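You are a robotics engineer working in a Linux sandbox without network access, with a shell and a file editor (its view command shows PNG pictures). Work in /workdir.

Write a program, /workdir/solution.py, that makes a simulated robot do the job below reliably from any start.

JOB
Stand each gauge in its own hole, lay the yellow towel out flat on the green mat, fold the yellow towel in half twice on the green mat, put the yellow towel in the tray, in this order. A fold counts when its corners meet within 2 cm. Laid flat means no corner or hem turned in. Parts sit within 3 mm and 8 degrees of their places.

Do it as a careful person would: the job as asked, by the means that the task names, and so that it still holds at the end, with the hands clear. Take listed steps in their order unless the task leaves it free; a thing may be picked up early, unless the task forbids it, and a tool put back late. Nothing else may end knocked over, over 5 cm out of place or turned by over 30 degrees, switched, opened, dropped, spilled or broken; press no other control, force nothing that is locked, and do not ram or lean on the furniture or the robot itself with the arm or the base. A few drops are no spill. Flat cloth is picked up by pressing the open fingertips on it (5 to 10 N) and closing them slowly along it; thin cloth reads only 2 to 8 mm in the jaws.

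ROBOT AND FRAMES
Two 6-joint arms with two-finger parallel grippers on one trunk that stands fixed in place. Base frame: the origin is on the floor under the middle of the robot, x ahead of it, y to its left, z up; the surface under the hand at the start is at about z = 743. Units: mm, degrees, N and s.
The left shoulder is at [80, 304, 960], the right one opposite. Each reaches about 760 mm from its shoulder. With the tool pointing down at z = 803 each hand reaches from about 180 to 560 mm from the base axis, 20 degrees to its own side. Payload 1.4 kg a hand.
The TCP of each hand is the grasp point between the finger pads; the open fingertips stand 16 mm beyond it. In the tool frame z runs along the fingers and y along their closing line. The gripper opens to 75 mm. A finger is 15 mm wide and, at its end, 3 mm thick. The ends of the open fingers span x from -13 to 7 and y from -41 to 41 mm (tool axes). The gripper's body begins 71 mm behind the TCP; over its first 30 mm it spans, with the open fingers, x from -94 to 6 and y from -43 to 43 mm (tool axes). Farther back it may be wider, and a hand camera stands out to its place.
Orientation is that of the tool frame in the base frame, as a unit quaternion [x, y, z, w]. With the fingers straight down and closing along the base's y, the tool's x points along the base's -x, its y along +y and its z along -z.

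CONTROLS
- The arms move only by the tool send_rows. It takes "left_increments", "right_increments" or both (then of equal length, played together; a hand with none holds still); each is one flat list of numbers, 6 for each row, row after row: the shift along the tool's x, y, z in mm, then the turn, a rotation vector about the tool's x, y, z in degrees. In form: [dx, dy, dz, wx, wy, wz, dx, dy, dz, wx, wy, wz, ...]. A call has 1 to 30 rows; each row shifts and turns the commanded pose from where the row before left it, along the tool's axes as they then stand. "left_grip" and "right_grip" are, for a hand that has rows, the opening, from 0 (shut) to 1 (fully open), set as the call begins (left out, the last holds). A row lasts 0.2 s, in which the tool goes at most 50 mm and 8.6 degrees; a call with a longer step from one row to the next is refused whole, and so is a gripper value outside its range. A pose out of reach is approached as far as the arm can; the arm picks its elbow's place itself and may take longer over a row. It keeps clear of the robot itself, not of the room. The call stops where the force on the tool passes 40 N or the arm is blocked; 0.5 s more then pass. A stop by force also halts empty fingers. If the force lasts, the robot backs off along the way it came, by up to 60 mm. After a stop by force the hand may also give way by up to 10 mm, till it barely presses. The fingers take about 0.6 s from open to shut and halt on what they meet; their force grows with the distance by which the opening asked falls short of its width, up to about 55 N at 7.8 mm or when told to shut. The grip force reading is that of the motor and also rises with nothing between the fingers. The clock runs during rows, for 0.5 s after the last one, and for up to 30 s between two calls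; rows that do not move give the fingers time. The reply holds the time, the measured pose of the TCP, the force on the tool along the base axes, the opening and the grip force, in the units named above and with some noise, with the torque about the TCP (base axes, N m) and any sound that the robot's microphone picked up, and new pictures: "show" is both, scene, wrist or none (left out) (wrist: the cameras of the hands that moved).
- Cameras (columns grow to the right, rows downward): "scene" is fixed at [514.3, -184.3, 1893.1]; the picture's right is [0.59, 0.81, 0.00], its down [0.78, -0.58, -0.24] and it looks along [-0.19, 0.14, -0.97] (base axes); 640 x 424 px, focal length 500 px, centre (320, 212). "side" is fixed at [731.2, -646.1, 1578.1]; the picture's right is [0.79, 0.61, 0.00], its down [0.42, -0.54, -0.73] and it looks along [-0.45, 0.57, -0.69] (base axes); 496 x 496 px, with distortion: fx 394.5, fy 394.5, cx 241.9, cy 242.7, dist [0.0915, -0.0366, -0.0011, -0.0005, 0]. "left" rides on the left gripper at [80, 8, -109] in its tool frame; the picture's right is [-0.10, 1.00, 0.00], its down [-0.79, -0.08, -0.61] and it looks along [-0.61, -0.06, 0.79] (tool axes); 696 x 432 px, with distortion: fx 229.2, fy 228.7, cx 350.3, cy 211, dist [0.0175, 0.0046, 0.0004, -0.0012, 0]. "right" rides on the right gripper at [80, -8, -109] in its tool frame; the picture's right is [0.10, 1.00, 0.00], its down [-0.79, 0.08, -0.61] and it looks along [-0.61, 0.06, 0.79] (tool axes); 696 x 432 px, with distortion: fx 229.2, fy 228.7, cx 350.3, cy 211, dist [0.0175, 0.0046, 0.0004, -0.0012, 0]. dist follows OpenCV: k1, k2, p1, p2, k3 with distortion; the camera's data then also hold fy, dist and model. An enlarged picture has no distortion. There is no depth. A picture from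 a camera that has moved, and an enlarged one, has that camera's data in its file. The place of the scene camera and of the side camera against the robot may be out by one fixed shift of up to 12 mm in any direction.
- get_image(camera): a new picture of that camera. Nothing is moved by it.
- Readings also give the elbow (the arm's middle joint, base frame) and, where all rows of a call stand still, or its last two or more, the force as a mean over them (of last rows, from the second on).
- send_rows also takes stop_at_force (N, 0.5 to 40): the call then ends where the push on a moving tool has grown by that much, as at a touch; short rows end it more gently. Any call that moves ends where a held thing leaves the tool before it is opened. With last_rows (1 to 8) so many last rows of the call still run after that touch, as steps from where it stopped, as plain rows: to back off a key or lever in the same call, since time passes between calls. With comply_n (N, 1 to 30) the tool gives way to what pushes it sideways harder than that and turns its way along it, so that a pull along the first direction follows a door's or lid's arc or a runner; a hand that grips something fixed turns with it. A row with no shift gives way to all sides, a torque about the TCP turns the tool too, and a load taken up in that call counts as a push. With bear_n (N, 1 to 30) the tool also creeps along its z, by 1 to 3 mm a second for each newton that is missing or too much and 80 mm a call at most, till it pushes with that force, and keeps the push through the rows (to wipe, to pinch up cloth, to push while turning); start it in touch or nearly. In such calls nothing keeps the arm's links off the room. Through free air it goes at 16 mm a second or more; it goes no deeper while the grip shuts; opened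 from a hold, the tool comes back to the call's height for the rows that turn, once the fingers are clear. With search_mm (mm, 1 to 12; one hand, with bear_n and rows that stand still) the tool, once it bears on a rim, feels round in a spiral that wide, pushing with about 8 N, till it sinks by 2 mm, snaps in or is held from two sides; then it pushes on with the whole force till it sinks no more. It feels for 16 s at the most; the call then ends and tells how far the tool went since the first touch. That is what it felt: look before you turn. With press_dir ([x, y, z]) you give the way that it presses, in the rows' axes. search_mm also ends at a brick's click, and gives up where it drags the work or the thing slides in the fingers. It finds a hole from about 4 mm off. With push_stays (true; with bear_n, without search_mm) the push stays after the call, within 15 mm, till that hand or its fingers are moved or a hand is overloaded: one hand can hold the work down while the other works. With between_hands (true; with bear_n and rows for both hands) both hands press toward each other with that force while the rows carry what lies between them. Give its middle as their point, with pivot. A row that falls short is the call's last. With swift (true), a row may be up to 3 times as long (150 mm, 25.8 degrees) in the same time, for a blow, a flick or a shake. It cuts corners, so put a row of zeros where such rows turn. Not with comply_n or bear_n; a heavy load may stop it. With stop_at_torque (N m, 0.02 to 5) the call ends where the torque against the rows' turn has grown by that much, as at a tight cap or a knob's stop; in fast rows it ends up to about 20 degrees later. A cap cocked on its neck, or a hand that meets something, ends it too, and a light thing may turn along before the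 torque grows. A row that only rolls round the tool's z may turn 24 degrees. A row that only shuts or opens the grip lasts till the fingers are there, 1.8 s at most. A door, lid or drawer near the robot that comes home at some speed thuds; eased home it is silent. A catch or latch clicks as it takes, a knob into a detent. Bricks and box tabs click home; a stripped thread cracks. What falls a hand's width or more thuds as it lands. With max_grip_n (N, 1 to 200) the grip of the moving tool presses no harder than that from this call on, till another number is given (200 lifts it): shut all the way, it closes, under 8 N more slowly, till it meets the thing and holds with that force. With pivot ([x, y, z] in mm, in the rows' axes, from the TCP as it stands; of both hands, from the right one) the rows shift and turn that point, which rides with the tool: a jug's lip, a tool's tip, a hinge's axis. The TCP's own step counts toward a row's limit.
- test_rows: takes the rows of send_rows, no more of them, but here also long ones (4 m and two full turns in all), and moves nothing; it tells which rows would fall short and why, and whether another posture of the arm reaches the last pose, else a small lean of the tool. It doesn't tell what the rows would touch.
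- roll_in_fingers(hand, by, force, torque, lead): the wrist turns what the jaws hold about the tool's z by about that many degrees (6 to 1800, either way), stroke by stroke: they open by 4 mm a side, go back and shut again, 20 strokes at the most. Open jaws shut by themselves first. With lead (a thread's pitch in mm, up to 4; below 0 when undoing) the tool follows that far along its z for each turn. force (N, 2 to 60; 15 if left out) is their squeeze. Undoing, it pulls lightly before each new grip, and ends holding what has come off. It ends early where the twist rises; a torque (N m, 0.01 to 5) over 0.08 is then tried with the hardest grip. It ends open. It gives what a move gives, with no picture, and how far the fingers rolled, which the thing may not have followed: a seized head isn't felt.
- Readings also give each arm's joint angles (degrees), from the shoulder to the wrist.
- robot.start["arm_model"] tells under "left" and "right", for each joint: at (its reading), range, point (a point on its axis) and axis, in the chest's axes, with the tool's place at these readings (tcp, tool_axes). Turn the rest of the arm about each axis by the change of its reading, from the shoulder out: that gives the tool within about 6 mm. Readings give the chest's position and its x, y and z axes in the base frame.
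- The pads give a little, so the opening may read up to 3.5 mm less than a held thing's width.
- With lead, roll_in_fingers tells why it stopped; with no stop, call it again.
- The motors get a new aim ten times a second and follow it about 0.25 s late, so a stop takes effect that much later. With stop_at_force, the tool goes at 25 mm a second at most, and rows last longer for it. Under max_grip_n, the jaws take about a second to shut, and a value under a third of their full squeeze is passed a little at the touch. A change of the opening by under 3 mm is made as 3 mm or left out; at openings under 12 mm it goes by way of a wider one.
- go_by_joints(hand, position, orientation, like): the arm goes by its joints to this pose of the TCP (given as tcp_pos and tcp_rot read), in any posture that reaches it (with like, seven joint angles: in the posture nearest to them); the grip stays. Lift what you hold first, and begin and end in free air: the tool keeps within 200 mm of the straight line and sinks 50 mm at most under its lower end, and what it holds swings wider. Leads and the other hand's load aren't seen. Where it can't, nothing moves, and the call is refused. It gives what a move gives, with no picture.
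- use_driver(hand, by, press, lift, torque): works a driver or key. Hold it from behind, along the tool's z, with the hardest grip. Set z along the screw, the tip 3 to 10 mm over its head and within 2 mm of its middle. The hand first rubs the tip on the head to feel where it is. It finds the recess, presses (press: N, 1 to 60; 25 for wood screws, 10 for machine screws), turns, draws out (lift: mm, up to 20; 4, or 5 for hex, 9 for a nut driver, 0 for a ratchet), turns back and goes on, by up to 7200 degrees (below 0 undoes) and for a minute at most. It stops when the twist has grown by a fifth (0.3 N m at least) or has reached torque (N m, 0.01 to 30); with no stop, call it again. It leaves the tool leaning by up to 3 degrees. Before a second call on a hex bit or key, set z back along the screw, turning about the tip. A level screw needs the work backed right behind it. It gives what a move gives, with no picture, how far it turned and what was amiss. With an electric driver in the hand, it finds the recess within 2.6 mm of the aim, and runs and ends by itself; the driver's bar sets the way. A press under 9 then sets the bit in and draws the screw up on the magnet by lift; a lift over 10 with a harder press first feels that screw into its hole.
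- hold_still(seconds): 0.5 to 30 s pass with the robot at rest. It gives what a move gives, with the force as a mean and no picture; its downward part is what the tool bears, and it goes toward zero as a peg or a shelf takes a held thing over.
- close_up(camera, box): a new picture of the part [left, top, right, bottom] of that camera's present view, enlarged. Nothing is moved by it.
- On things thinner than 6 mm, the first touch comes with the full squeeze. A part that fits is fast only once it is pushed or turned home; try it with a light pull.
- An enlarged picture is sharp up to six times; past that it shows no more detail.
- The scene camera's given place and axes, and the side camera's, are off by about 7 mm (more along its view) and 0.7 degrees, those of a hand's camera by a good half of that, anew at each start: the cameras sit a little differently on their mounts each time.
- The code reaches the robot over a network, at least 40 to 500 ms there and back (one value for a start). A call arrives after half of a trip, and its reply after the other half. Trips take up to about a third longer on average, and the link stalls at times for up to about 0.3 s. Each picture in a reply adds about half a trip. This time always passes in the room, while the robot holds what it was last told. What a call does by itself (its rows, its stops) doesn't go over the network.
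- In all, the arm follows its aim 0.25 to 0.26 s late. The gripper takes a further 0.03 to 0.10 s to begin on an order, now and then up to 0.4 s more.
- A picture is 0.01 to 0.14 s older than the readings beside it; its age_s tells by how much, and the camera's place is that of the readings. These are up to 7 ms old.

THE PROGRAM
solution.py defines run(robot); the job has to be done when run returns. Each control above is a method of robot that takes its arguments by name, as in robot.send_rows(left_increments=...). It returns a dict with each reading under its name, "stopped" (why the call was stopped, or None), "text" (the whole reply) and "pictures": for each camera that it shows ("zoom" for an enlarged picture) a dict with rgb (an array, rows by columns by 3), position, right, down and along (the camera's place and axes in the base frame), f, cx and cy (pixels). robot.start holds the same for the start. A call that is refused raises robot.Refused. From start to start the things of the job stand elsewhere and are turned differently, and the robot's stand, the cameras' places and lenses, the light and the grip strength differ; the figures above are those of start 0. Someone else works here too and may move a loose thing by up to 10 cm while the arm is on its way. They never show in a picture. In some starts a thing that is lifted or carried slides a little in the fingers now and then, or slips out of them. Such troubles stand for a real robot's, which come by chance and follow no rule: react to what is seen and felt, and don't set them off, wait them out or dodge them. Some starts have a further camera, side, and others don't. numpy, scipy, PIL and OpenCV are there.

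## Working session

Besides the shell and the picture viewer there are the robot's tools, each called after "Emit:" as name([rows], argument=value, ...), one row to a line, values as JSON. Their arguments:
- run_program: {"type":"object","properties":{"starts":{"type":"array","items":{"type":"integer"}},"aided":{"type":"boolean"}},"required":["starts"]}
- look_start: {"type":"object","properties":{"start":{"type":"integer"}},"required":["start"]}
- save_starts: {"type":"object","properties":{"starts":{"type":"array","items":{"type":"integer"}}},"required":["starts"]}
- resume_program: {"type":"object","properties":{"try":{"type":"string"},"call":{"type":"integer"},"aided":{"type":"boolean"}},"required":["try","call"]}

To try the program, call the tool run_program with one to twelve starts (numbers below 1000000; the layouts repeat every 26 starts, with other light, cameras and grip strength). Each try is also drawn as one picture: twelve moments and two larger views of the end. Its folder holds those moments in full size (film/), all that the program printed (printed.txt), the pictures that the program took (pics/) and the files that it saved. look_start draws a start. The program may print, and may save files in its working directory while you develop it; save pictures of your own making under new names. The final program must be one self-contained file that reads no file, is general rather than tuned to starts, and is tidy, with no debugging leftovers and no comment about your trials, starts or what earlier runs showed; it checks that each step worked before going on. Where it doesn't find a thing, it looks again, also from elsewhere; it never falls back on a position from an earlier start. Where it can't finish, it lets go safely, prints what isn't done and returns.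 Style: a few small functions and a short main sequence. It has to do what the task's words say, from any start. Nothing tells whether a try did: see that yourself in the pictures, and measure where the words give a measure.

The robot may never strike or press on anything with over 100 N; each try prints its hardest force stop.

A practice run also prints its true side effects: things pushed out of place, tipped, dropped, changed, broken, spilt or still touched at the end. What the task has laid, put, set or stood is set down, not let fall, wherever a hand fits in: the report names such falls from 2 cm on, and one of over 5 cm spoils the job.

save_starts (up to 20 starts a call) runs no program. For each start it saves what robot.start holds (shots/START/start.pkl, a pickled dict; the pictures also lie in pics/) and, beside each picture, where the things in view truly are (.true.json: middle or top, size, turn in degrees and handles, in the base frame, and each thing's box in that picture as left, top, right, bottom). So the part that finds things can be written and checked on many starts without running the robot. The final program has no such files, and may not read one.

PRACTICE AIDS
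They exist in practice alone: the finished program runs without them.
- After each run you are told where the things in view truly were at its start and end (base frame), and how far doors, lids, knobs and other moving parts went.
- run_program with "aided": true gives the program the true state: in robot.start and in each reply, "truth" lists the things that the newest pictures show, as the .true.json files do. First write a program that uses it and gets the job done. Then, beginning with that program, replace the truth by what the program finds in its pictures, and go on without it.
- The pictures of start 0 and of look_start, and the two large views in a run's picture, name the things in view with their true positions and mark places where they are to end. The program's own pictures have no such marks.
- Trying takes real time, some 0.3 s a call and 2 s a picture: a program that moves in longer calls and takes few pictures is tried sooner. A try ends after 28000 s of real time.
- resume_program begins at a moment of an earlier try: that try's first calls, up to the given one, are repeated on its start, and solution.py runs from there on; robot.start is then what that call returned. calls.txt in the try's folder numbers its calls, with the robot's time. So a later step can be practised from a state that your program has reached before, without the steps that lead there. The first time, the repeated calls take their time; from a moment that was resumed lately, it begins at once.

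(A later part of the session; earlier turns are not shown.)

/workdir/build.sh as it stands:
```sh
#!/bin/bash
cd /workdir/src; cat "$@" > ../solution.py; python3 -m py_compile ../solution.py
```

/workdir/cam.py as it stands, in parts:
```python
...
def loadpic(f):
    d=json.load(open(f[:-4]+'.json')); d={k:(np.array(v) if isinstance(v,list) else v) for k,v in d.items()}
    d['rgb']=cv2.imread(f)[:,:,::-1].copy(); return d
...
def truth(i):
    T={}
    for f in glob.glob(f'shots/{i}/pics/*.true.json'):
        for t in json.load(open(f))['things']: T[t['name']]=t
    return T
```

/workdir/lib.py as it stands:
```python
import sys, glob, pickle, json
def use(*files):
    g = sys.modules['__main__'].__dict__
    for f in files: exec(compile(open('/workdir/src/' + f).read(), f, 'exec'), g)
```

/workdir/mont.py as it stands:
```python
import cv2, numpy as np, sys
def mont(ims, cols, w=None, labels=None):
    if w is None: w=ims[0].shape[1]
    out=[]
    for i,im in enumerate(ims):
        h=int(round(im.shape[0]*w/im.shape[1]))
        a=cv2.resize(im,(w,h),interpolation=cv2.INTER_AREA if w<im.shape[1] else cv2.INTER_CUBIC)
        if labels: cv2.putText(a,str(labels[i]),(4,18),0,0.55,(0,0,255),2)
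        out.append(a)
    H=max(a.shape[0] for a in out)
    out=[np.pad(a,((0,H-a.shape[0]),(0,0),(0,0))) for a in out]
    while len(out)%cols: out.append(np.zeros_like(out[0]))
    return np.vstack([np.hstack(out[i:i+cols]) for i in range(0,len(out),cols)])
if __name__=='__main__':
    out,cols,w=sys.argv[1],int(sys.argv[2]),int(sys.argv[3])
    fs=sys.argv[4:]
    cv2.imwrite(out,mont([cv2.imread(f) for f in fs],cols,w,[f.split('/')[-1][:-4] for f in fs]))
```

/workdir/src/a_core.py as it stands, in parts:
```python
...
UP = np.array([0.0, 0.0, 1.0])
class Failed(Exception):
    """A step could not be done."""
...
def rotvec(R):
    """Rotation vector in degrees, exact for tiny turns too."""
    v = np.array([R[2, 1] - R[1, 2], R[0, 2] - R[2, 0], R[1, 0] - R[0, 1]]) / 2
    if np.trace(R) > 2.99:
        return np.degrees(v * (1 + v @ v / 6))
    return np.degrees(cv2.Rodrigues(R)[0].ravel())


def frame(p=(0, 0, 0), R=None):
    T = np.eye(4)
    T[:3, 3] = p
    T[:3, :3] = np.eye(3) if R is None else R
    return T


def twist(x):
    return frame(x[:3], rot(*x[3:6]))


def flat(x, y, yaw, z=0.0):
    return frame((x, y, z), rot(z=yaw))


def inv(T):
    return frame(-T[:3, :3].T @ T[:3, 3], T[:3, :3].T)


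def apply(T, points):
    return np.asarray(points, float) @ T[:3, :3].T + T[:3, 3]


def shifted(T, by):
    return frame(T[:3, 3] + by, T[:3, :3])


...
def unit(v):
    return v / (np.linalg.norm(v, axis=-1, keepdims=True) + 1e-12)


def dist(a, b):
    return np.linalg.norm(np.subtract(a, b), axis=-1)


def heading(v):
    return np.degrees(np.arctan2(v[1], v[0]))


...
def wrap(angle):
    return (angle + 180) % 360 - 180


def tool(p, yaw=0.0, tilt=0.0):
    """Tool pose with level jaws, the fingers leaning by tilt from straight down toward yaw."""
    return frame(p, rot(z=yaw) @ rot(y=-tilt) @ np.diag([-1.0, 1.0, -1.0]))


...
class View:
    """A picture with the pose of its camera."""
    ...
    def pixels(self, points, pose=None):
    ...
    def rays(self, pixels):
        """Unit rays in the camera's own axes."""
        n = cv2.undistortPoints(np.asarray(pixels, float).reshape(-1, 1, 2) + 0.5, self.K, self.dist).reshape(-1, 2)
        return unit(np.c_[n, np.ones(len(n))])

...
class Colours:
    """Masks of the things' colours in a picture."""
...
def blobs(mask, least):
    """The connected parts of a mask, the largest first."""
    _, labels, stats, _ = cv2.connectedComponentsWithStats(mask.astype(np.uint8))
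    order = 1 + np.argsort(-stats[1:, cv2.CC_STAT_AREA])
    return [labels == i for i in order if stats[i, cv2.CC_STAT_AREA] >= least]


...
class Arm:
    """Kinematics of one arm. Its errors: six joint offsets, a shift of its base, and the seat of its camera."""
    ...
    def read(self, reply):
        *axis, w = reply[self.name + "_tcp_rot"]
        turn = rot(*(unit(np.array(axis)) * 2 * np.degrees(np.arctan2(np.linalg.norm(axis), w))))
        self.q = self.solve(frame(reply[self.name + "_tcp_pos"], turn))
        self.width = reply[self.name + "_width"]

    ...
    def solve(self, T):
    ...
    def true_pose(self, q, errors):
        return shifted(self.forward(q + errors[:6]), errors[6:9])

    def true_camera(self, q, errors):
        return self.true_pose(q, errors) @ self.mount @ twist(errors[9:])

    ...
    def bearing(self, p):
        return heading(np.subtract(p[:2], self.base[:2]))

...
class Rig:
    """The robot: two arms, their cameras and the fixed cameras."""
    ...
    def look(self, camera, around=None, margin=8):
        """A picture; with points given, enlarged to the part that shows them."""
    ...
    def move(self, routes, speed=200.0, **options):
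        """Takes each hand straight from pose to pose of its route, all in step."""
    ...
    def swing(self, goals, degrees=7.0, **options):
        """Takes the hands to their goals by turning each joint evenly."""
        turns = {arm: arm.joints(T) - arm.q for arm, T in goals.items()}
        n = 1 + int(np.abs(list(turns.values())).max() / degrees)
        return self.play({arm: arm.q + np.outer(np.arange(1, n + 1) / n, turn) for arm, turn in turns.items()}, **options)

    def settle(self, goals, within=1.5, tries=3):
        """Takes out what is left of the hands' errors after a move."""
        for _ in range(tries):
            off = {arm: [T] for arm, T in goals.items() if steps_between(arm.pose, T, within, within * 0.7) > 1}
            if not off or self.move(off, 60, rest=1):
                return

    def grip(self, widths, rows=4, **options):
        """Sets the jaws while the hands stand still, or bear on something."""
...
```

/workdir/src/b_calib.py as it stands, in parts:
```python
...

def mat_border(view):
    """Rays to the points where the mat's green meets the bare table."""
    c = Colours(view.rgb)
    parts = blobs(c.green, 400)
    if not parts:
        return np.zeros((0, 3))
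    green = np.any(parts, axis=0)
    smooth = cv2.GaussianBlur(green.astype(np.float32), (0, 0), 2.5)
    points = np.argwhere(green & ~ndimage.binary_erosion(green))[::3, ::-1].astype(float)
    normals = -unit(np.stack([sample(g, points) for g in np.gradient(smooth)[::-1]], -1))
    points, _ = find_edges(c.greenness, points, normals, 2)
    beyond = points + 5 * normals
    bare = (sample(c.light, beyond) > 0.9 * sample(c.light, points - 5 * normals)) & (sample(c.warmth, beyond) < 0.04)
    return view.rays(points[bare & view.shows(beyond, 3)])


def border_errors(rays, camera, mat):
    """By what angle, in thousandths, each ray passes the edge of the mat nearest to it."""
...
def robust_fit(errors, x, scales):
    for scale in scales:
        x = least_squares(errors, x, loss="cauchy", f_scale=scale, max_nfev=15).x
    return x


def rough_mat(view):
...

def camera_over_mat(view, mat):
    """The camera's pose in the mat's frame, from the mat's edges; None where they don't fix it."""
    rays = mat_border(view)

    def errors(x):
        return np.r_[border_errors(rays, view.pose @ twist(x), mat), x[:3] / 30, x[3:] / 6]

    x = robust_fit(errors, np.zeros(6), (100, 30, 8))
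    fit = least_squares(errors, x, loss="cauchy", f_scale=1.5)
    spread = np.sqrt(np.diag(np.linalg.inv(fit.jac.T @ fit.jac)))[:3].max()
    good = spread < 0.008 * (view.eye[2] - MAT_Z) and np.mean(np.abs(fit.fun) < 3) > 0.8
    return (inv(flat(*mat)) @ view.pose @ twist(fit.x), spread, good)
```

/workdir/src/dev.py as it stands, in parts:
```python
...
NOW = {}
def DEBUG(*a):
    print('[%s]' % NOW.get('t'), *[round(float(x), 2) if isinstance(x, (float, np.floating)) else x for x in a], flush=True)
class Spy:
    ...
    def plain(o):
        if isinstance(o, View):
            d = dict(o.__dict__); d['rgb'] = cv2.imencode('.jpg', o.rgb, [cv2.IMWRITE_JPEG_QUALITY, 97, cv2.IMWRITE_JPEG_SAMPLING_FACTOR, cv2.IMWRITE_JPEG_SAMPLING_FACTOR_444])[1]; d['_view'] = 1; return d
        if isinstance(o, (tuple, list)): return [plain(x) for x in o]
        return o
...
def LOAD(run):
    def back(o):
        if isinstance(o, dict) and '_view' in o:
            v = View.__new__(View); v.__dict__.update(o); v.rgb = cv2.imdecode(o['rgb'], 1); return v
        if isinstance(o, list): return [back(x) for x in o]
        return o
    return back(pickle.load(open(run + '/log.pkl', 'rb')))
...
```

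```bash
cd /workdir && cat > t8.py <<'EOF'
from lib import *
use('a_core.py','b_calib.py','dev.py')
from cam import truth
D={}
for s in (20,33,19,17,40,49):
    log=LOAD(f'runs/008_start{s}'); mat=np.r_[truth(s%26)['green mat']['top'][:2],0]
    for tag,t,th,_ in log:
        if tag!='view': continue
        i,n,q,mount,v,margin,err,dq,drift=th
        P,spread,good=camera_over_mat(v,mat)
        D[s,n,i]=(q,mount,flat(*mat)@P,spread,good,margin,err,dq,drift)
pickle.dump(D,open('poses.pkl','wb'))
EOF
python3 t8.py; cat > t9.py <<'EOF'
from lib import *
use('a_core.py','b_calib.py','dev.py')
st=pickle.load(open('shots/0/start.pkl','rb'))
arms={n:Arm(n,st) for n in ('left','right')}
D=pickle.load(open('poses.pkl','rb'))
X=[];RES={}
for s in (20,33,19,17,40,49):
  for n,a in arms.items():
    ks=[k for k in D if k[:2]==(s,n) and D[k][4]]
    a.mount=D[ks[0]][1]
    def res(x):
        out=[]
        for k in ks:
            A=a.true_camera(D[k][0],x)@inv(a.mount); B=D[k][2]@inv(a.mount)
            out.append(np.r_[B[:3,3]-A[:3,3],rotvec(A[:3,:3].T@B[:3,:3])*4])
        return np.array(out)
    r=least_squares(lambda x:np.r_[res(x).ravel(),x[:6]/2,x[6:9]/15,x[9:12]/2.3,x[12:15]/0.3],np.zeros(15),loss='soft_l1')
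    R=res(r.x); X.append(r.x)
    for k,e in zip(ks,R): RES[k]=e/[1,1,1,4,4,4]
    print(s,n[0],len(ks),r.x,'rms mm %.1f deg %.2f'%(np.sqrt((R[:,:3]**2).sum(1).mean()),np.sqrt((R[:,3:]**2).sum(1).mean())/4))
X=np.array(X); print(X.mean(0).round(2),X.std(0).round(2))
np.set_printoptions(precision=2)
for n in arms:
  for i in range(11):
    ks=[k for k in D if k[1:]==(n,i)]; E=np.array([RES[k] for k in ks if k in RES])
    print(n[0],i,len(E),'spread %.1f'%np.median([D[k][3] for k in ks]),'marg %.0f'%min(D[k][5] for k in ks),'err %.0f'%max(np.linalg.norm(D[k][6]) for k in ks),E.mean(0) if len(E) else '',E.std(0).round(1) if len(E) else '',np.sign(D[ks[0]][7]).astype(int))
EOF
python3 t9.py
```

```text
20 l 10 [ -0.5   1.   -0.8  -6.5   0.3  -1.2 -31.4   3.6   2.3  -2.8   3.9   1.4   0.2   0.    0.1] rms mm 1.9 deg 0.36
20 r 10 [-0.  -0.2 -0.1  0.7  1.5 -3.4  2.  -5.8 -3.3  2.2 -0.8 -2.4  0.3 -0.  -0. ] rms mm 2.6 deg 0.36
33 l 7 [-1.1  0.6 -0.8  2.6  1.  -1.2  8.   2.5 -4.   3.6 -0.   6.1  0.   0.2  0.1] rms mm 1.7 deg 0.37
33 r 9 [  0.3   0.2  -0.5  -1.9  -1.6   1.3 -11.1   2.5  -0.4   1.3  -6.3  -6.4  -0.3  -0.1  -0.2] rms mm 1.4 deg 0.28
19 l 8 [ -0.9   0.4  -1.4   3.6   2.1   0.7   9.5  -0.2 -13.2  -4.   -0.4  -0.9  -0.2  -0.1  -0. ] rms mm 2.5 deg 0.54
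19 r 10 [ 0.3  0.1 -0.8 -0.2 -0.2 -0.2 -3.9 -0.5 -0.8  2.6 -4.2 -3.4  0.2  0.5  0.1] rms mm 1.9 deg 0.42
17 l 7 [-1.   0.3 -0.3  2.5  3.3  1.5  8.  -0.8 -4.4  4.7 -0.  -5.8 -0.   0.1 -0.1] rms mm 2.3 deg 0.28
17 r 7 [ 1.1  0.   0.  -1.1 -2.5  2.3 -5.3  3.5 -1.2 -1.9  2.1  0.4  0.4 -0.2 -0.1] rms mm 1.8 deg 0.30
40 l 8 [-0.3 -0.3 -0.8 -0.6  0.9  5.1 -5.6  4.3 -7.  -0.1  1.7 -8.2 -0.  -0.  -0.1] rms mm 2.1 deg 0.44
40 r 8 [  0.9   0.2  -0.9  -1.6  -3.5   1.8 -10.4   5.5  -0.5   1.9  -0.8  -1.5  -0.2  -0.   -0.2] rms mm 1.6 deg 0.30
49 l 7 [-0.7  0.  -0.1  2.5  1.7  3.8  8.8  3.7 -8.5  2.4  4.1 -1.2 -0.4  0.3  0. ] rms mm 2.3 deg 0.40
49 r 8 [ 0.5  2.3 -2.6  6.2  0.9 -0.7 15.6 -3.5 -2.7  0.7  0.3 -1.8 -0.2  0.4  0.2] rms mm 6.2 deg 0.90
[-0.1  0.4 -0.8  0.5  0.3  0.8 -1.3  1.2 -3.6  0.9 -0.  -2.  -0.   0.1 -0. ] [ 0.7  0.7  0.7  3.1  1.9  2.2 12.3  3.3  4.1  2.5  2.9  3.6  0.3  0.2  0.1]
l 0 6 spread 0.7 marg 7 err 4 [ 0.3   0.5  -0.43  0.2  -0.22 -0.11] [0.4 0.3 0.4 0.1 0.1 0.1] [-1  1 -1  1 -1  1]
l 1 4 spread 1.0 marg 22 err 4 [ 0.62  0.61  0.02 -0.05  0.14 -0.09] [0.4 1.3 0.4 0.2 0.1 0.1] [-1  1 -1 -1 -1 -1]
l 2 4 spread 1.2 marg 4 err 6 [ 1.69  0.78 -0.87  0.02 -0.15 -0.2 ] [1.2 0.7 1.1 0.2 0.2 0.1] [-1  1  1  1  1 -1]
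l 3 1 spread 7.6 marg 20 err 4 [-1.2  -0.86  0.45 -0.06  0.16  0.35] [0. 0. 0. 0. 0. 0.] [ 1 -1  1 -1  1  1]
l 4 5 spread 1.4 marg 50 err 8 [-0.3  -0.48  0.09 -0.18  0.27  0.18] [0.6 1.  0.5 0.1 0.1 0.2] [ 1  1 -1 -1 -1 -1]
l 5 5 spread 0.9 marg -11 err 54 [ 0.47  0.22 -1.22 -0.23  0.14 -0.1 ] [1.  0.7 0.8 0.1 0.1 0.1] [-1 -1 -1  1 -1 -1]
l 6 6 spread 1.1 marg -10 err 41 [-1.85 -0.3   0.64 -0.11 -0.19 -0.  ] [1.7 0.5 0.9 0.4 0.3 0.1] [ 1  1 -1 -1 -1 -1]
l 7 4 spread 1.9 marg 24 err 20 [ 0.05  1.17 -0.08 -0.06  0.14 -0.15] [0.8 0.6 0.5 0.1 0.1 0. ] [-1 -1  1 -1  1  1]
l 8 5 spread 1.5 marg 8 err 15 [ 1.17 -0.21  0.68  0.13 -0.1   0.08] [1.2 0.5 0.5 0.2 0.1 0.1] [ 1  1 -1  1 -1 -1]
l 9 1 spread 20.9 marg 24 err 23 [-0.15 -0.09  2.26  0.26  0.43 -0.1 ] [0. 0. 0. 0. 0. 0.] [-1 -1  1 -1  1  1]
l 10 6 spread 1.4 marg -21 err 72 [-1.49 -2.23  0.19  0.08 -0.11  0.47] [1.3 0.5 0.9 0.1 0.1 0.1] [ 1  1 -1  1  1  1]
r 0 6 spread 0.7 marg 10 err 4 [-0.01  0.53 -0.43 -0.19 -0.13 -0.12] [0.5 0.9 0.8 0.1 0.1 0. ] [-1 -1  1 -1  1  1]
r 1 6 spread 0.5 marg 23 err 5 [ 0.02 -0.88  0.37  0.13  0.1   0.17] [0.5 0.2 0.1 0.1 0.1 0. ] [ 1  1 -1 -1  1  1]
r 2 6 spread 0.6 marg 14 err 4 [ 0.3   0.26 -1.64  0.04 -0.13  0.15] [0.3 0.7 1.2 0.  0.1 0.1] [ 1 -1  1  1 -1  1]
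r 3 4 spread 1.9 marg 27 err 5 [ 0.36 -0.46 -1.75 -0.13 -0.04 -0.47] [0.2 1.  1.6 0.3 0.1 0.1] [-1 -1  1 -1 -1 -1]
r 4 4 spread 0.8 marg 53 err 5 [-0.14  0.9   1.03  0.08  0.25 -0.16] [0.2 0.7 1.5 0.1 0.1 0.1] [-1  1 -1 -1  1  1]
r 5 6 spread 0.9 marg -2 err 9 [ 1.03 -0.6   0.12  0.07  0.11  0.11] [0.6 0.3 0.3 0.1 0.1 0.1] [ 1 -1 -1  1  1  1]
r 6 6 spread 0.7 marg -19 err 54 [-1.85  0.93 -1.67 -0.61  0.02  0.23] [4.9 1.7 3.  0.7 0.2 0.3] [-1  1 -1  1  1  1]
r 7 2 spread 4.6 marg 27 err 13 [ 0.65  0.38  2.78  0.03  0.3  -0.13] [0.  0.7 0.  0.1 0.1 0.3] [ 1 -1  1 -1 -1 -1]
r 8 6 spread 0.7 marg 5 err 7 [-0.41 -0.45  0.27  0.04 -0.05  0.01] [0.4 0.7 1.2 0.1 0.1 0.1] [-1  1 -1  1  1  1]
r 9 0 spread 2.9 marg 29 err 7   [ 1 -1  1 -1 -1 -1]
r 10 6 spread 0.8 marg -4 err 18 [-1.74  1.46  1.4   0.13 -0.13 -0.26] [0.7 1.9 0.6 0.2 0.1 0.2] [-1  1 -1  1 -1 -1]
```

```bash
cd /workdir && cat > t10.py <<'EOF'
from lib import *
use('a_core.py','b_calib.py','dev.py')
from mont import mont
ims=[];P=[]
def fingertips(views, guess):
    light = np.max([Colours(v.rgb, 0.5).light for v in views], axis=0)
    tips = []
    for u, v in guess.astype(int):
        patch = cv2.resize(light[v - 20:v + 30, u - 20:u + 20], None, fx=4, fy=4, interpolation=cv2.INTER_CUBIC)
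        dark = patch < (np.percentile(patch, 5) + np.median(patch)) / 2
        points = np.argwhere(blobs(dark, 1)[0])[:, ::-1]
        top = points[:, 1].min()
        tips.append((np.array([points[points[:, 1] < top + 8, 0].mean(), top]) - 1.5) / 4 + [u - 20, v - 20])
        im=cv2.cvtColor(patch.astype(np.uint8),cv2.COLOR_GRAY2BGR); cv2.circle(im,tuple(((tips[-1]-[u-20,v-20])*4+1.5).astype(int)),2,(0,0,255),-1); ims.append(im)
    return np.array(tips)
from cam import loadpic
st=pickle.load(open('shots/0/start.pkl','rb'))
arms={n:Arm(n,st) for n in ('left','right')}
for run in sorted(glob.glob('runs/006_*')):
  for n,a in arms.items():
    vs=[View(loadpic(f)) for f in sorted(glob.glob(f'{run}/pics/*{n}.png'))[1:5]]
    tips=np.array([[5,39,15],[5,-39,15.]])
    g=vs[0].pixels(tips,a.mount); t=fingertips(vs,g)
    r=vs[0].rays(t)@a.mount[:3,:3].T
    # depth so that spacing is 78
    z=(78/(r[0]/r[0,2]-r[1]/r[1,2])[1]); p=a.mount[:3,3]+z*r/r[:,2:]
    P.append(np.r_[p.mean(0),p[0,0]-p[1,0]]); print(run[-4:],n,P[-1])
print(np.mean(P,0),np.std(P,0))
cv2.imwrite('v/a.png',mont(ims,12,150))
EOF
python3 t10.py
```

```text
rt17 left [ 3.4 -4.4 14.1 -0. ]
rt17 right [10.   0.8 11.6 -0.7]
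rt19 left [ 5.3  5.1  7.2 -0.2]
rt19 right [-3.8 -7.4 24.3  3.4]
art2 left [ 0.5  2.8 15.4 -0.5]
art2 right [ 6.4 -1.2 16.4  0.9]
rt20 left [ 9.8  3.6 11.6  0.7]
rt20 right [ 4.8 -1.8 12.2  0. ]
rt33 left [12.9 -3.6  5.4 -0.2]
rt33 right [-1.  -0.3 13.8 -0.8]
rt36 left [ 9.9 -1.1 13.1  0.7]
rt36 right [ 6.6 -1.2 11.   0.7]
rt40 left [ 3.5  0.5 18.6 -0.9]
rt40 right [ 7.2 -2.1 14.5 -0.8]
rt41 left [10.9  1.6 12.7  1. ]
rt41 right [ 7.9 -2.2  7.2  0.1]
rt49 left [10.2 -2.4 12.5  0.2]
rt49 right [ 9.3 -0.8 15.6  0.6]
rt51 left [ 3.7  6.  14.3  0.1]
rt51 right [ 8.2  0.4 18.6  0.1]
rt53 left [ 6.4 -1.1 14.8 -0.4]
rt53 right [ 7.3  0.7 14.4 -0.3]
art8 left [ 5.3  1.5 10.1 -0.7]
art8 right [ 8.4  2.5 10.3 -1.7]
[ 6.4 -0.2 13.3  0.1] [3.8 2.9 3.9 1. ]
```

View /workdir/v/a.png

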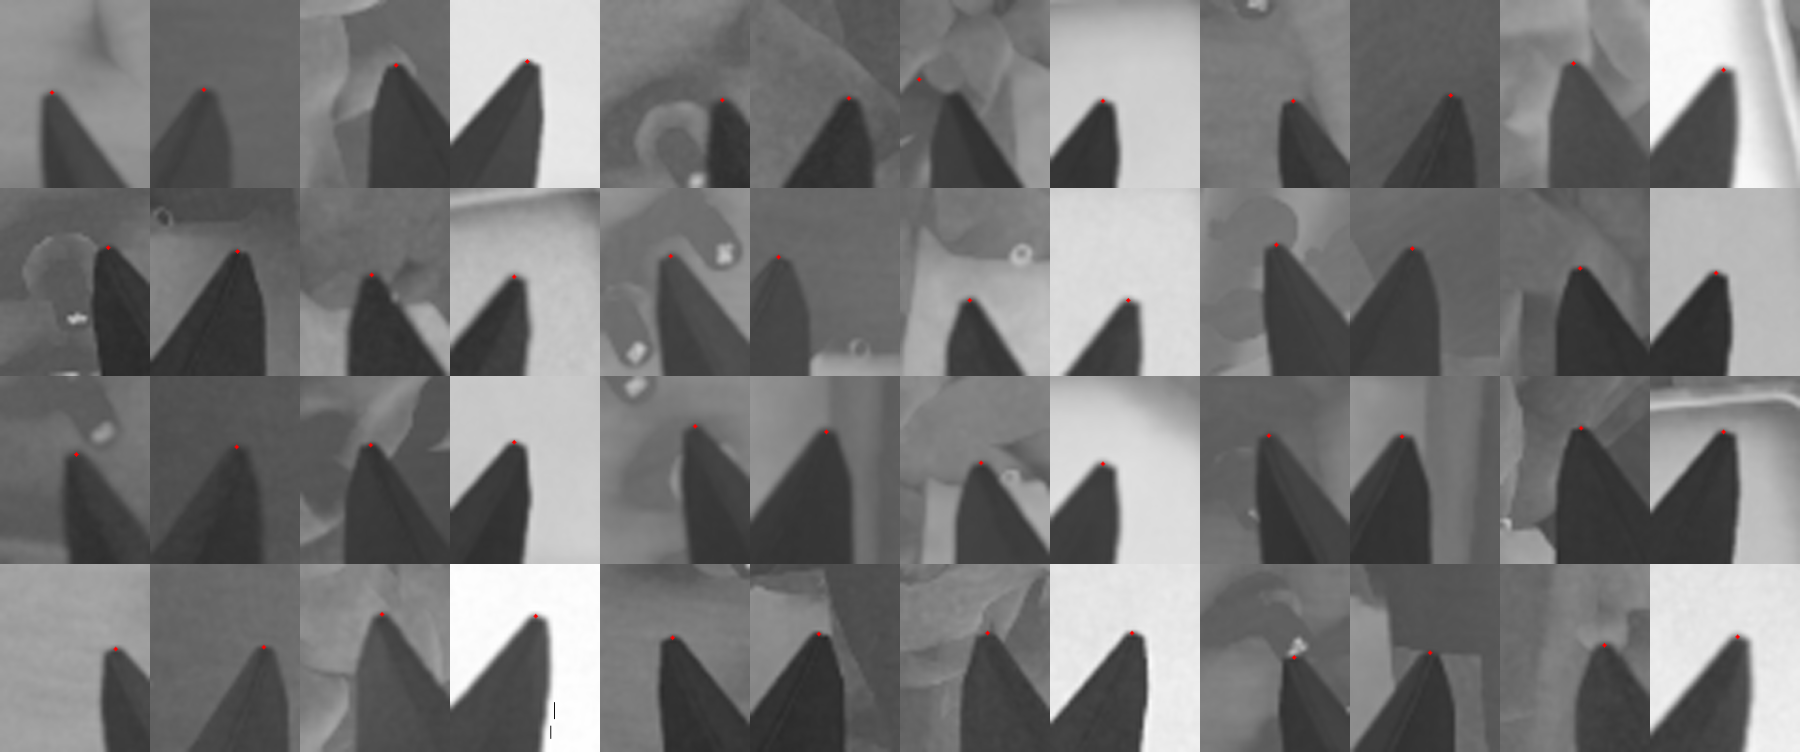

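```bash
cd /workdir && python3 - <<'EOF'
s=open('src/b_calib.py').read()
s=s[:s.index('def camera_over_mat')]+'''def camera_over_mat(view, mat):
    """The camera's pose in the mat's frame, from the mat's edges, and the weights of its six parts."""
    rays = mat_border(view)

    def errors(x):
        return np.r_[border_errors(rays, view.pose @ twist(x), mat), x[:3] / 30, x[3:] / 6]

    fit = least_squares(errors, robust_fit(errors, np.zeros(6), (100, 30, 8)), loss="cauchy", f_scale=1.5)
    spread = 2 * np.linalg.inv(fit.jac.T @ fit.jac) + np.diag([1, 1, 1, 0.04, 0.04, 0.04])
    sound = len(rays) > 60 and np.mean(np.abs(fit.fun) < 3) > 0.8
    return inv(flat(*mat)) @ view.pose @ twist(fit.x), np.linalg.cholesky(np.linalg.inv(spread)).T * sound


def fingertip_pixels(views, mount):
    """The ends of the open fingers: they alone stay dark in all the pictures of a hand's camera."""
    light = np.max([Colours(view.rgb, 0.5).light for view in views], axis=0)
    tips = []
    for u, v in views[0].pixels(FINGERTIPS, mount).astype(int):
        patch = cv2.resize(light[v - 24:v + 30, u - 22:u + 22], None, fx=4, fy=4, interpolation=cv2.INTER_CUBIC)
        dark = patch < (np.percentile(patch, 5) + np.percentile(patch[:100], 12)) / 2
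        points = np.argwhere(blobs(dark, 1)[0])[:, ::-1]
        top = points[:, 1].min()
        tips.append((np.array([points[points[:, 1] < top + 8, 0].mean(), top]) - 1.5) / 4 + [u - 22, v - 24])
    return np.array(tips)


def fit_arms(arms, views, mat):
    """The errors of both arms and the place of the mat that best explain what the hand cameras saw."""
    seen = {arm: [(arm.solve(v.read @ inv(arm.mount)), *camera_over_mat(v, mat)) for v in views[arm]] for arm in arms}
    tips = {arm: fingertip_pixels(views[arm], arm.mount) for arm in arms}

    def arm_errors(arm, x, mat):
        each = []
        for q, pose, weights in seen[arm]:
            off = inv(flat(*mat) @ pose) @ arm.true_camera(q, x)
            each.append(weights @ np.r_[off[:3, 3], rotvec(off[:3, :3])])
        fingers = views[arm][0].pixels(FINGERTIPS, arm.mount @ twist(x[9:])) - tips[arm]
        ahead = tool(np.r_[arm.base[:2] + [330, 0], 850])
        drift = arm.true_pose(arm.solve(ahead), x)[:3, 3] - ahead[:3, 3]
        return np.r_[np.concatenate(each), fingers.ravel() / 0.4, drift / 5, x / USUAL_ERRORS]

    def errors(x):
        return np.concatenate([arm_errors(arm, x[15 * k:15 * k + 15], x[30:]) for k, arm in enumerate(arms)])

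    x = robust_fit(errors, np.r_[np.zeros(30), mat], (50, 2))
    DEBUG('calib', x[:15], x[15:30], x[30:], np.sqrt(np.mean(errors(x) ** 2)), [sum(w.any() for _, _, w in seen[a]) for a in arms])
    if min(sum(weights.any() for _, _, weights in seen[arm]) for arm in arms) < 3:
        raise Failed("the hand cameras can't make out the edges of the mat")
    return x[:30].reshape(2, 15), x[30:]


def calibrate(rig):
    """Finds the mat, and from views of its edges how the arms and cameras truly stand."""
    mat = rough_mat(rig.plain["scene"])
    views = {arm: [] for arm in rig.arms}
    for x, y, z, yaw, tilt in STATIONS:
        rig.swing({arm: tool((x, mat[1] + arm.side * y, z), arm.side * yaw, tilt) for arm in rig.arms},
                  rest=4, grips=dict.fromkeys(rig.arms, 75))
        for arm in rig.arms:
            views[arm].append(rig.look(arm.name))
    (rig.left.errors, rig.right.errors), rig.mat = fit_arms(rig.arms, views, mat)
    rig.swing({arm: parked(arm) for arm in rig.arms})
    for camera in rig.fixed:
        view = rig.look(camera)
        rays = mat_border(view)

        def errors(x):
            return np.r_[border_errors(rays, view.read @ twist(x), rig.mat), x[:3] / 8, x[3:] / 0.6]

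        x = robust_fit(errors, np.zeros(6), (40, 10, 2))
        rig.fixed[camera] = view.read @ twist(x)
        DEBUG(camera, x, np.median(np.abs(errors(x))), len(rays))


def parked(arm):
    """A pose that leaves the table free to be seen."""
    return tool((170, arm.side * 540, 1000), arm.side * 65, 5)
'''
s=s.replace('def mat_border(view):','''FINGERTIPS = np.array([[5.0, 39.8, 15.3], [5.0, -39.8, 15.3]])
USUAL_ERRORS = np.array([0.8, 0.8, 0.8, 2.5, 2, 2, 15, 15, 15, 3, 3, 4, 0.25, 0.25, 0.25])
STATIONS = ((400, 210, 960, -35, 15), (520, 160, 910, -35, 35), (440, 240, 930, -95, 5), (340, 170, 950, -75, 0),
            (300, 230, 980, 10, 0))


def mat_border(view):''')
open('src/b_calib.py','w').write(s)
EOF
cat > t11.py <<'EOF'
from lib import *
use('a_core.py','b_calib.py','dev.py')
from cam import truth
import time
st=pickle.load(open('shots/0/start.pkl','rb'))
arms=[Arm(n,st) for n in ('left','right')]
print([a.margin(parked(a)) for a in arms])
D=pickle.load(open('poses.pkl','rb'))
for s in (20,33,19,17,40,49):
    log=LOAD(f'runs/008_start{s}'); true=np.r_[truth(s%26)['green mat']['top'][:2],0]
    mat=log[0][2][0]; views={a:[] for a in arms}
    for tag,t,th,_ in log[1:]:
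        a=arms[th[1]=='right']; a.mount=th[3]
        if th[0] in (0,1,2,4,8): views[a].append(th[4])
    t0=time.time(); E,m=fit_arms(arms,views,mat)
    print(s,'mat err',m-true,'rough',mat-true,round(time.time()-t0,1))
    for a,e in zip(arms,E):
        out=[]
        for i in range(11):
            d=D[s,a.name,i]
            if not d[4]: continue
            M=inv(a.mount@twist(e[9:]))
            A=inv(flat(*m))@a.true_camera(d[0],e)@M; B=inv(flat(*true))@d[2]@M
            out.append('%d:%.1f/%.1f'%(i,dist(A[:3,3],B[:3,3]),np.linalg.norm(rotvec(A[:3,:3].T@B[:3,:3]))))
        print('   ',*out)
EOF
python3 t11.py
```

```text
[np.float64(10.266155612568767), np.float64(10.263709137327695)]
[None] calib [ -0.3  -0.1  -0.1  -6.1   0.4  -1.1 -26.9   0.1   0.5  -1.8   1.6   3.3   0.1  -0.1   0.4] [-0.3 -0.1 -0.2  0.6  1.4 -3.1  2.7 -4.7 -1.6  2.6 -1.5 -0.7  0.2  0.1 -0. ] [556.5 -49.6   0.1] 0.69 [np.int64(4), np.int64(5)]
20 mat err [1.5 0.4 0.1] rough [-6.6  6.6 -0.2] 0.9
    0:1.4/0.1 1:0.9/0.3 2:0.7/0.5 3:3.3/0.5 5:1.5/0.2 6:5.8/0.3 7:1.6/0.2 8:1.8/0.3 9:4.5/0.7 10:3.6/0.6
    0:1.0/0.2 1:1.1/0.2 2:2.0/0.2 3:4.9/0.9 4:1.8/0.4 5:0.7/0.2 6:1.9/0.3 7:3.2/0.4 8:1.7/0.2 10:5.3/0.4
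[None] calib [-0.2  0.4 -0.   2.1  1.1 -1.7  8.7 -2.6  0.5  4.4 -0.8  8.8 -0.  -0.1  0.2] [ 0.3 -0.2 -0.2 -1.8 -1.4  1.3 -8.3  2.8 -0.6  1.  -6.3 -5.4 -0.2 -0.  -0.4] [556.2  50.2   0.2] 0.74 [np.int64(5), np.int64(5)]
33 mat err [1.2 0.2 0.2] rough [ 1.6  1.7 -0.1] 0.9
    0:0.7/0.5 4:2.1/0.3 5:4.1/0.2 6:2.8/0.2 7:1.2/0.3 8:3.5/0.2 10:3.0/0.5
    0:1.2/0.2 1:1.2/0.2 2:1.3/0.3 3:1.4/0.5 4:1.4/0.2 5:1.7/0.3 6:1.9/0.3 8:0.4/0.2 10:2.9/0.4
[None] calib [-0.3 -0.1  0.5  2.1  2.   0.3  9.4 -2.7 -0.9 -5.4 -4.3  5.  -0.1 -0.2 -0.1] [ 0.1 -0.  -0.4 -0.4 -0.2  0.5 -3.1  0.2 -0.8  3.5 -2.7 -2.4  0.2  0.2  0.5] [ 556.  -149.5    0.1] 0.79 [np.int64(5), np.int64(5)]
19 mat err [1.  0.5 0.1] rough [ 1.2 -6.4 -0.3] 0.9
    0:1.2/0.5 1:1.2/0.2 2:3.2/0.3 4:2.7/0.3 6:6.7/1.2 7:1.1/0.4 8:2.1/0.2 10:9.9/0.5
    0:0.9/0.4 1:0.9/0.1 2:1.0/0.1 3:1.1/0.6 4:2.9/0.2 5:1.0/0.2 6:3.9/0.8 7:4.8/0.7 8:1.8/0.1 10:3.5/0.4
[None] calib [-0.7  0.1  0.2  2.1  3.1  1.1  9.4 -2.8  0.3  5.  -2.4 -3.4  0.1  0.1 -0.1] [ 0.7 -0.5 -0.2 -0.3 -2.3  2.4 -3.3  3.2 -3.8 -0.6  2.9  3.3  0.5 -0.  -0.3] [455.3  -0.5  -0. ] 0.72 [np.int64(5), np.int64(5)]
17 mat err [ 0.3 -0.5 -0. ] rough [-4.7  3.3  0.1] 0.8
    0:1.1/0.2 1:1.5/0.2 2:1.8/0.2 4:4.1/0.4 5:2.8/0.3 6:2.8/0.3 10:5.7/0.4
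    0:1.8/0.2 1:1.6/0.4 2:1.6/0.3 5:2.2/0.4 6:2.2/0.3 8:1.4/0.3 10:5.4/0.3
[None] calib [-0.2 -0.3  0.2 -1.5  0.8  4.9 -4.8  3.9 -1.3  1.2  1.5 -6.  -0.  -0.  -0. ] [ 0.4 -0.2 -0.5 -1.5 -3.3  2.  -9.4  6.1 -2.4  2.8  1.5 -0.6 -0.2 -0.1 -0.2] [455.7 -50.8  -0.2] 0.73 [np.int64(5), np.int64(5)]
40 mat err [ 0.7 -0.8 -0.2] rough [-7.4 11.   0.1] 0.8
    0:1.8/0.4 1:1.0/0.3 2:2.1/0.4 4:2.4/0.5 5:3.4/0.3 6:3.5/0.1 8:3.1/0.5 10:5.4/0.7
    0:1.6/0.2 1:1.5/0.3 2:1.9/0.1 3:0.9/0.5 5:2.1/0.3 6:1.6/0.4 8:1.8/0.1 10:4.4/0.4
[None] calib [-0.4  0.1  0.2  1.8  1.6  3.7  6.6  1.3 -0.9  3.4  1.1  2.1 -0.1  0.2  0.1] [-0.1 -0.4  0.2  6.2  1.2  0.1 25.9 -3.4 -6.7  0.   3.4 -0.4 -0.   0.2  0.3] [ 555.6 -101.3    0.1] 0.95 [np.int64(5), np.int64(5)]
49 mat err [ 0.6 -1.3  0.1] rough [-12.3   1.   -0.4] 1.0
    0:1.6/0.2 4:2.3/0.4 5:2.7/0.4 6:1.9/0.5 7:3.9/0.4 8:1.9/0.3 10:6.7/0.8
    0:2.9/0.6 1:1.8/0.1 2:1.9/0.1 4:2.4/0.4 5:2.1/0.1 6:24.8/2.6 8:2.7/0.1 10:3.1/0.5
```

```bash
cd /workdir && sed -i 's/USUAL_ERRORS = np.array(\[0.8, 0.8, 0.8,/USUAL_ERRORS = np.array([0.5, 0.5, 0.5,/' src/b_calib.py && cat >> src/dev.py <<'EOF'
def START():
    import os, re
    return int(re.search(r'start(\d+)', os.getcwd()).group(1))
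def SAVE_STATE(rig):
    pickle.dump(([(a.errors, a.mount) for a in rig.arms], rig.mat, rig.fixed, rig.plain), open('/workdir/state_%d.pkl' % START(), 'wb'))
def LOAD_RIG(robot):
    E, mat, fixed, plain = pickle.load(open('/workdir/state_%d.pkl' % START(), 'rb'))
EOF
python3 - <<'EOF'
s=open('/workdir/src/dev.py').read()
s=s[:s.index('def SAVE_STATE')]
open('/workdir/src/dev.py','w').write(s)
EOF
cat > src/x4.py <<'EOF'


TIP = np.array([3.0, 0.0, 16.0])


def tip_pose(p, yaw, tilt):
    return tool(p, yaw, tilt) @ frame(-TIP)


def towel(rig):
    rig.look('scene')
    t = NOW['truth']['yellow towel']
    DEBUG('towel', np.array(t['own_corners']).astype(int).tolist(), t['lies_open'])
    return np.array(t['own_corners']), t


def best_pose(arm, p, yaws, tilts=(0, 5, 10, 15, 20, 25, 30, 35, 40, 50, 60, 70, 80)):
    for tilt in tilts:
        c = [(-abs(wrap(y - arm.bearing(p))), y) for y in yaws if arm.margin(tip_pose(p, y, tilt), tip_pose(p + UP * 60, y, tilt)) > 8]
        if c: return tip_pose(p, max(c)[1], tilt)
    raise Failed('reach')


def pinch(rig, poses, opening=36, force=6):
    rig.swing({a: shifted(T, UP * 90) for a, T in poses.items()}, grips=dict.fromkeys(poses, opening))
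    rig.move({a: [shifted(T, UP * 12)] for a, T in poses.items()}, 100)
    rig.settle({a: shifted(T, UP * 12) for a, T in poses.items()})
    for a in poses:
        down = [float(v) for v in -a.pose[2, :3]]
        r = rig.grip({a: None}, 8, bear_n=force, press_dir=down)
        DEBUG('pressed', apply(a.pose, TIP) - apply(poses[a], TIP), r[a.name + '_wrist_force'])
        r = rig.grip({a: 0}, 8, bear_n=force, press_dir=down, max_grip_n=45)
        DEBUG('shut', apply(a.pose, TIP) - apply(poses[a], TIP), r[a.name + '_wrist_force'], a.width, r[a.name + '_grasp_force'])
        rig.look(a.name)
    rig.move({a: [shifted(a.pose, UP * 40)] for a in poses}, 80)
    DEBUG('up', [(apply(a.pose, TIP), a.width) for a in poses])


def hold(arm, p):
    p = np.array(p, float)
    return best_pose(arm, p, [arm.bearing(p)], range(10, 100, 5))


def lay(rig, ends, lift, x0):
    """ends: {arm: final tip point}"""
    rig.move({a: [hold(a, (x0, p[1], lift))] for a, p in ends.items()}, 150, rest=6)
    towel(rig)
    route = {a: [hold(a, (x0 + (p[0] - x0) * t, p[1], lift + (p[2] - lift) * min(1, t * 1.15))) for t in np.linspace(0.1, 1, 10)] for a, p in ends.items()}
    rig.move(route, 120)
    rig.settle({a: r[-1] for a, r in route.items()})
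    rig.grip(dict.fromkeys(ends, 40))
    rig.move({a: [shifted(a.pose, UP * 80)] for a in ends}, 100)
    rig.swing({a: parked(a) for a in ends})


def main(robot):
    k = START()
    rig = Rig(robot); L, R = rig.arms
    calibrate(rig)
    mx, my, _ = rig.mat; near = mx - 260; cy = np.clip(0, my - 30, my + 30)
    C, t = towel(rig)
    ctr = np.array(t['centre'])
    d = unit(ctr[:2] - C[3, :2]); a = heading(d)
    pinch(rig, {R: best_pose(R, np.r_[C[3, :2] + 28 * d, 744], [a + 90, a - 90])})
    rig.move({R: [hold(R, (near + 150, cy, 950)), hold(R, (near + 150, cy + 120, 1200))]}, 150, rest=8)
    towel(rig)
    rig.move({R: [hold(R, (near + 150, cy + 120 - 340 * t, 1200 - 445 * min(1, t * 1.1))) for t in np.linspace(0.1, 1, 10)]}, 150)
    rig.grip({R: 40})
    rig.move({R: [shifted(R.pose, UP * 80)]}, 100)
    rig.swing({R: parked(R)})
    C, t = towel(rig)
    d = unit(C[1, :2] - C[3, :2]); a = heading(d)
    pinch(rig, {R: best_pose(R, np.r_[C[3, :2] + 22 * d, 744], [a + 90, a - 90]), L: best_pose(L, np.r_[C[1, :2] - 22 * d, 744], [a + 90, a - 90])})
    lay(rig, {L: (near + 50, cy + 195, 752), R: (near + 50, cy - 195, 752)}, 990, near + 260)
    C, t = towel(rig)
    DEBUG([dist(C[i], C[j]).round() for i, j in ((0, 1), (1, 2), (2, 3), (3, 0), (0, 2), (1, 3))])
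EOF
./build.sh a_core.py b_calib.py dev.py x4.py
```

```text
(no output)
```

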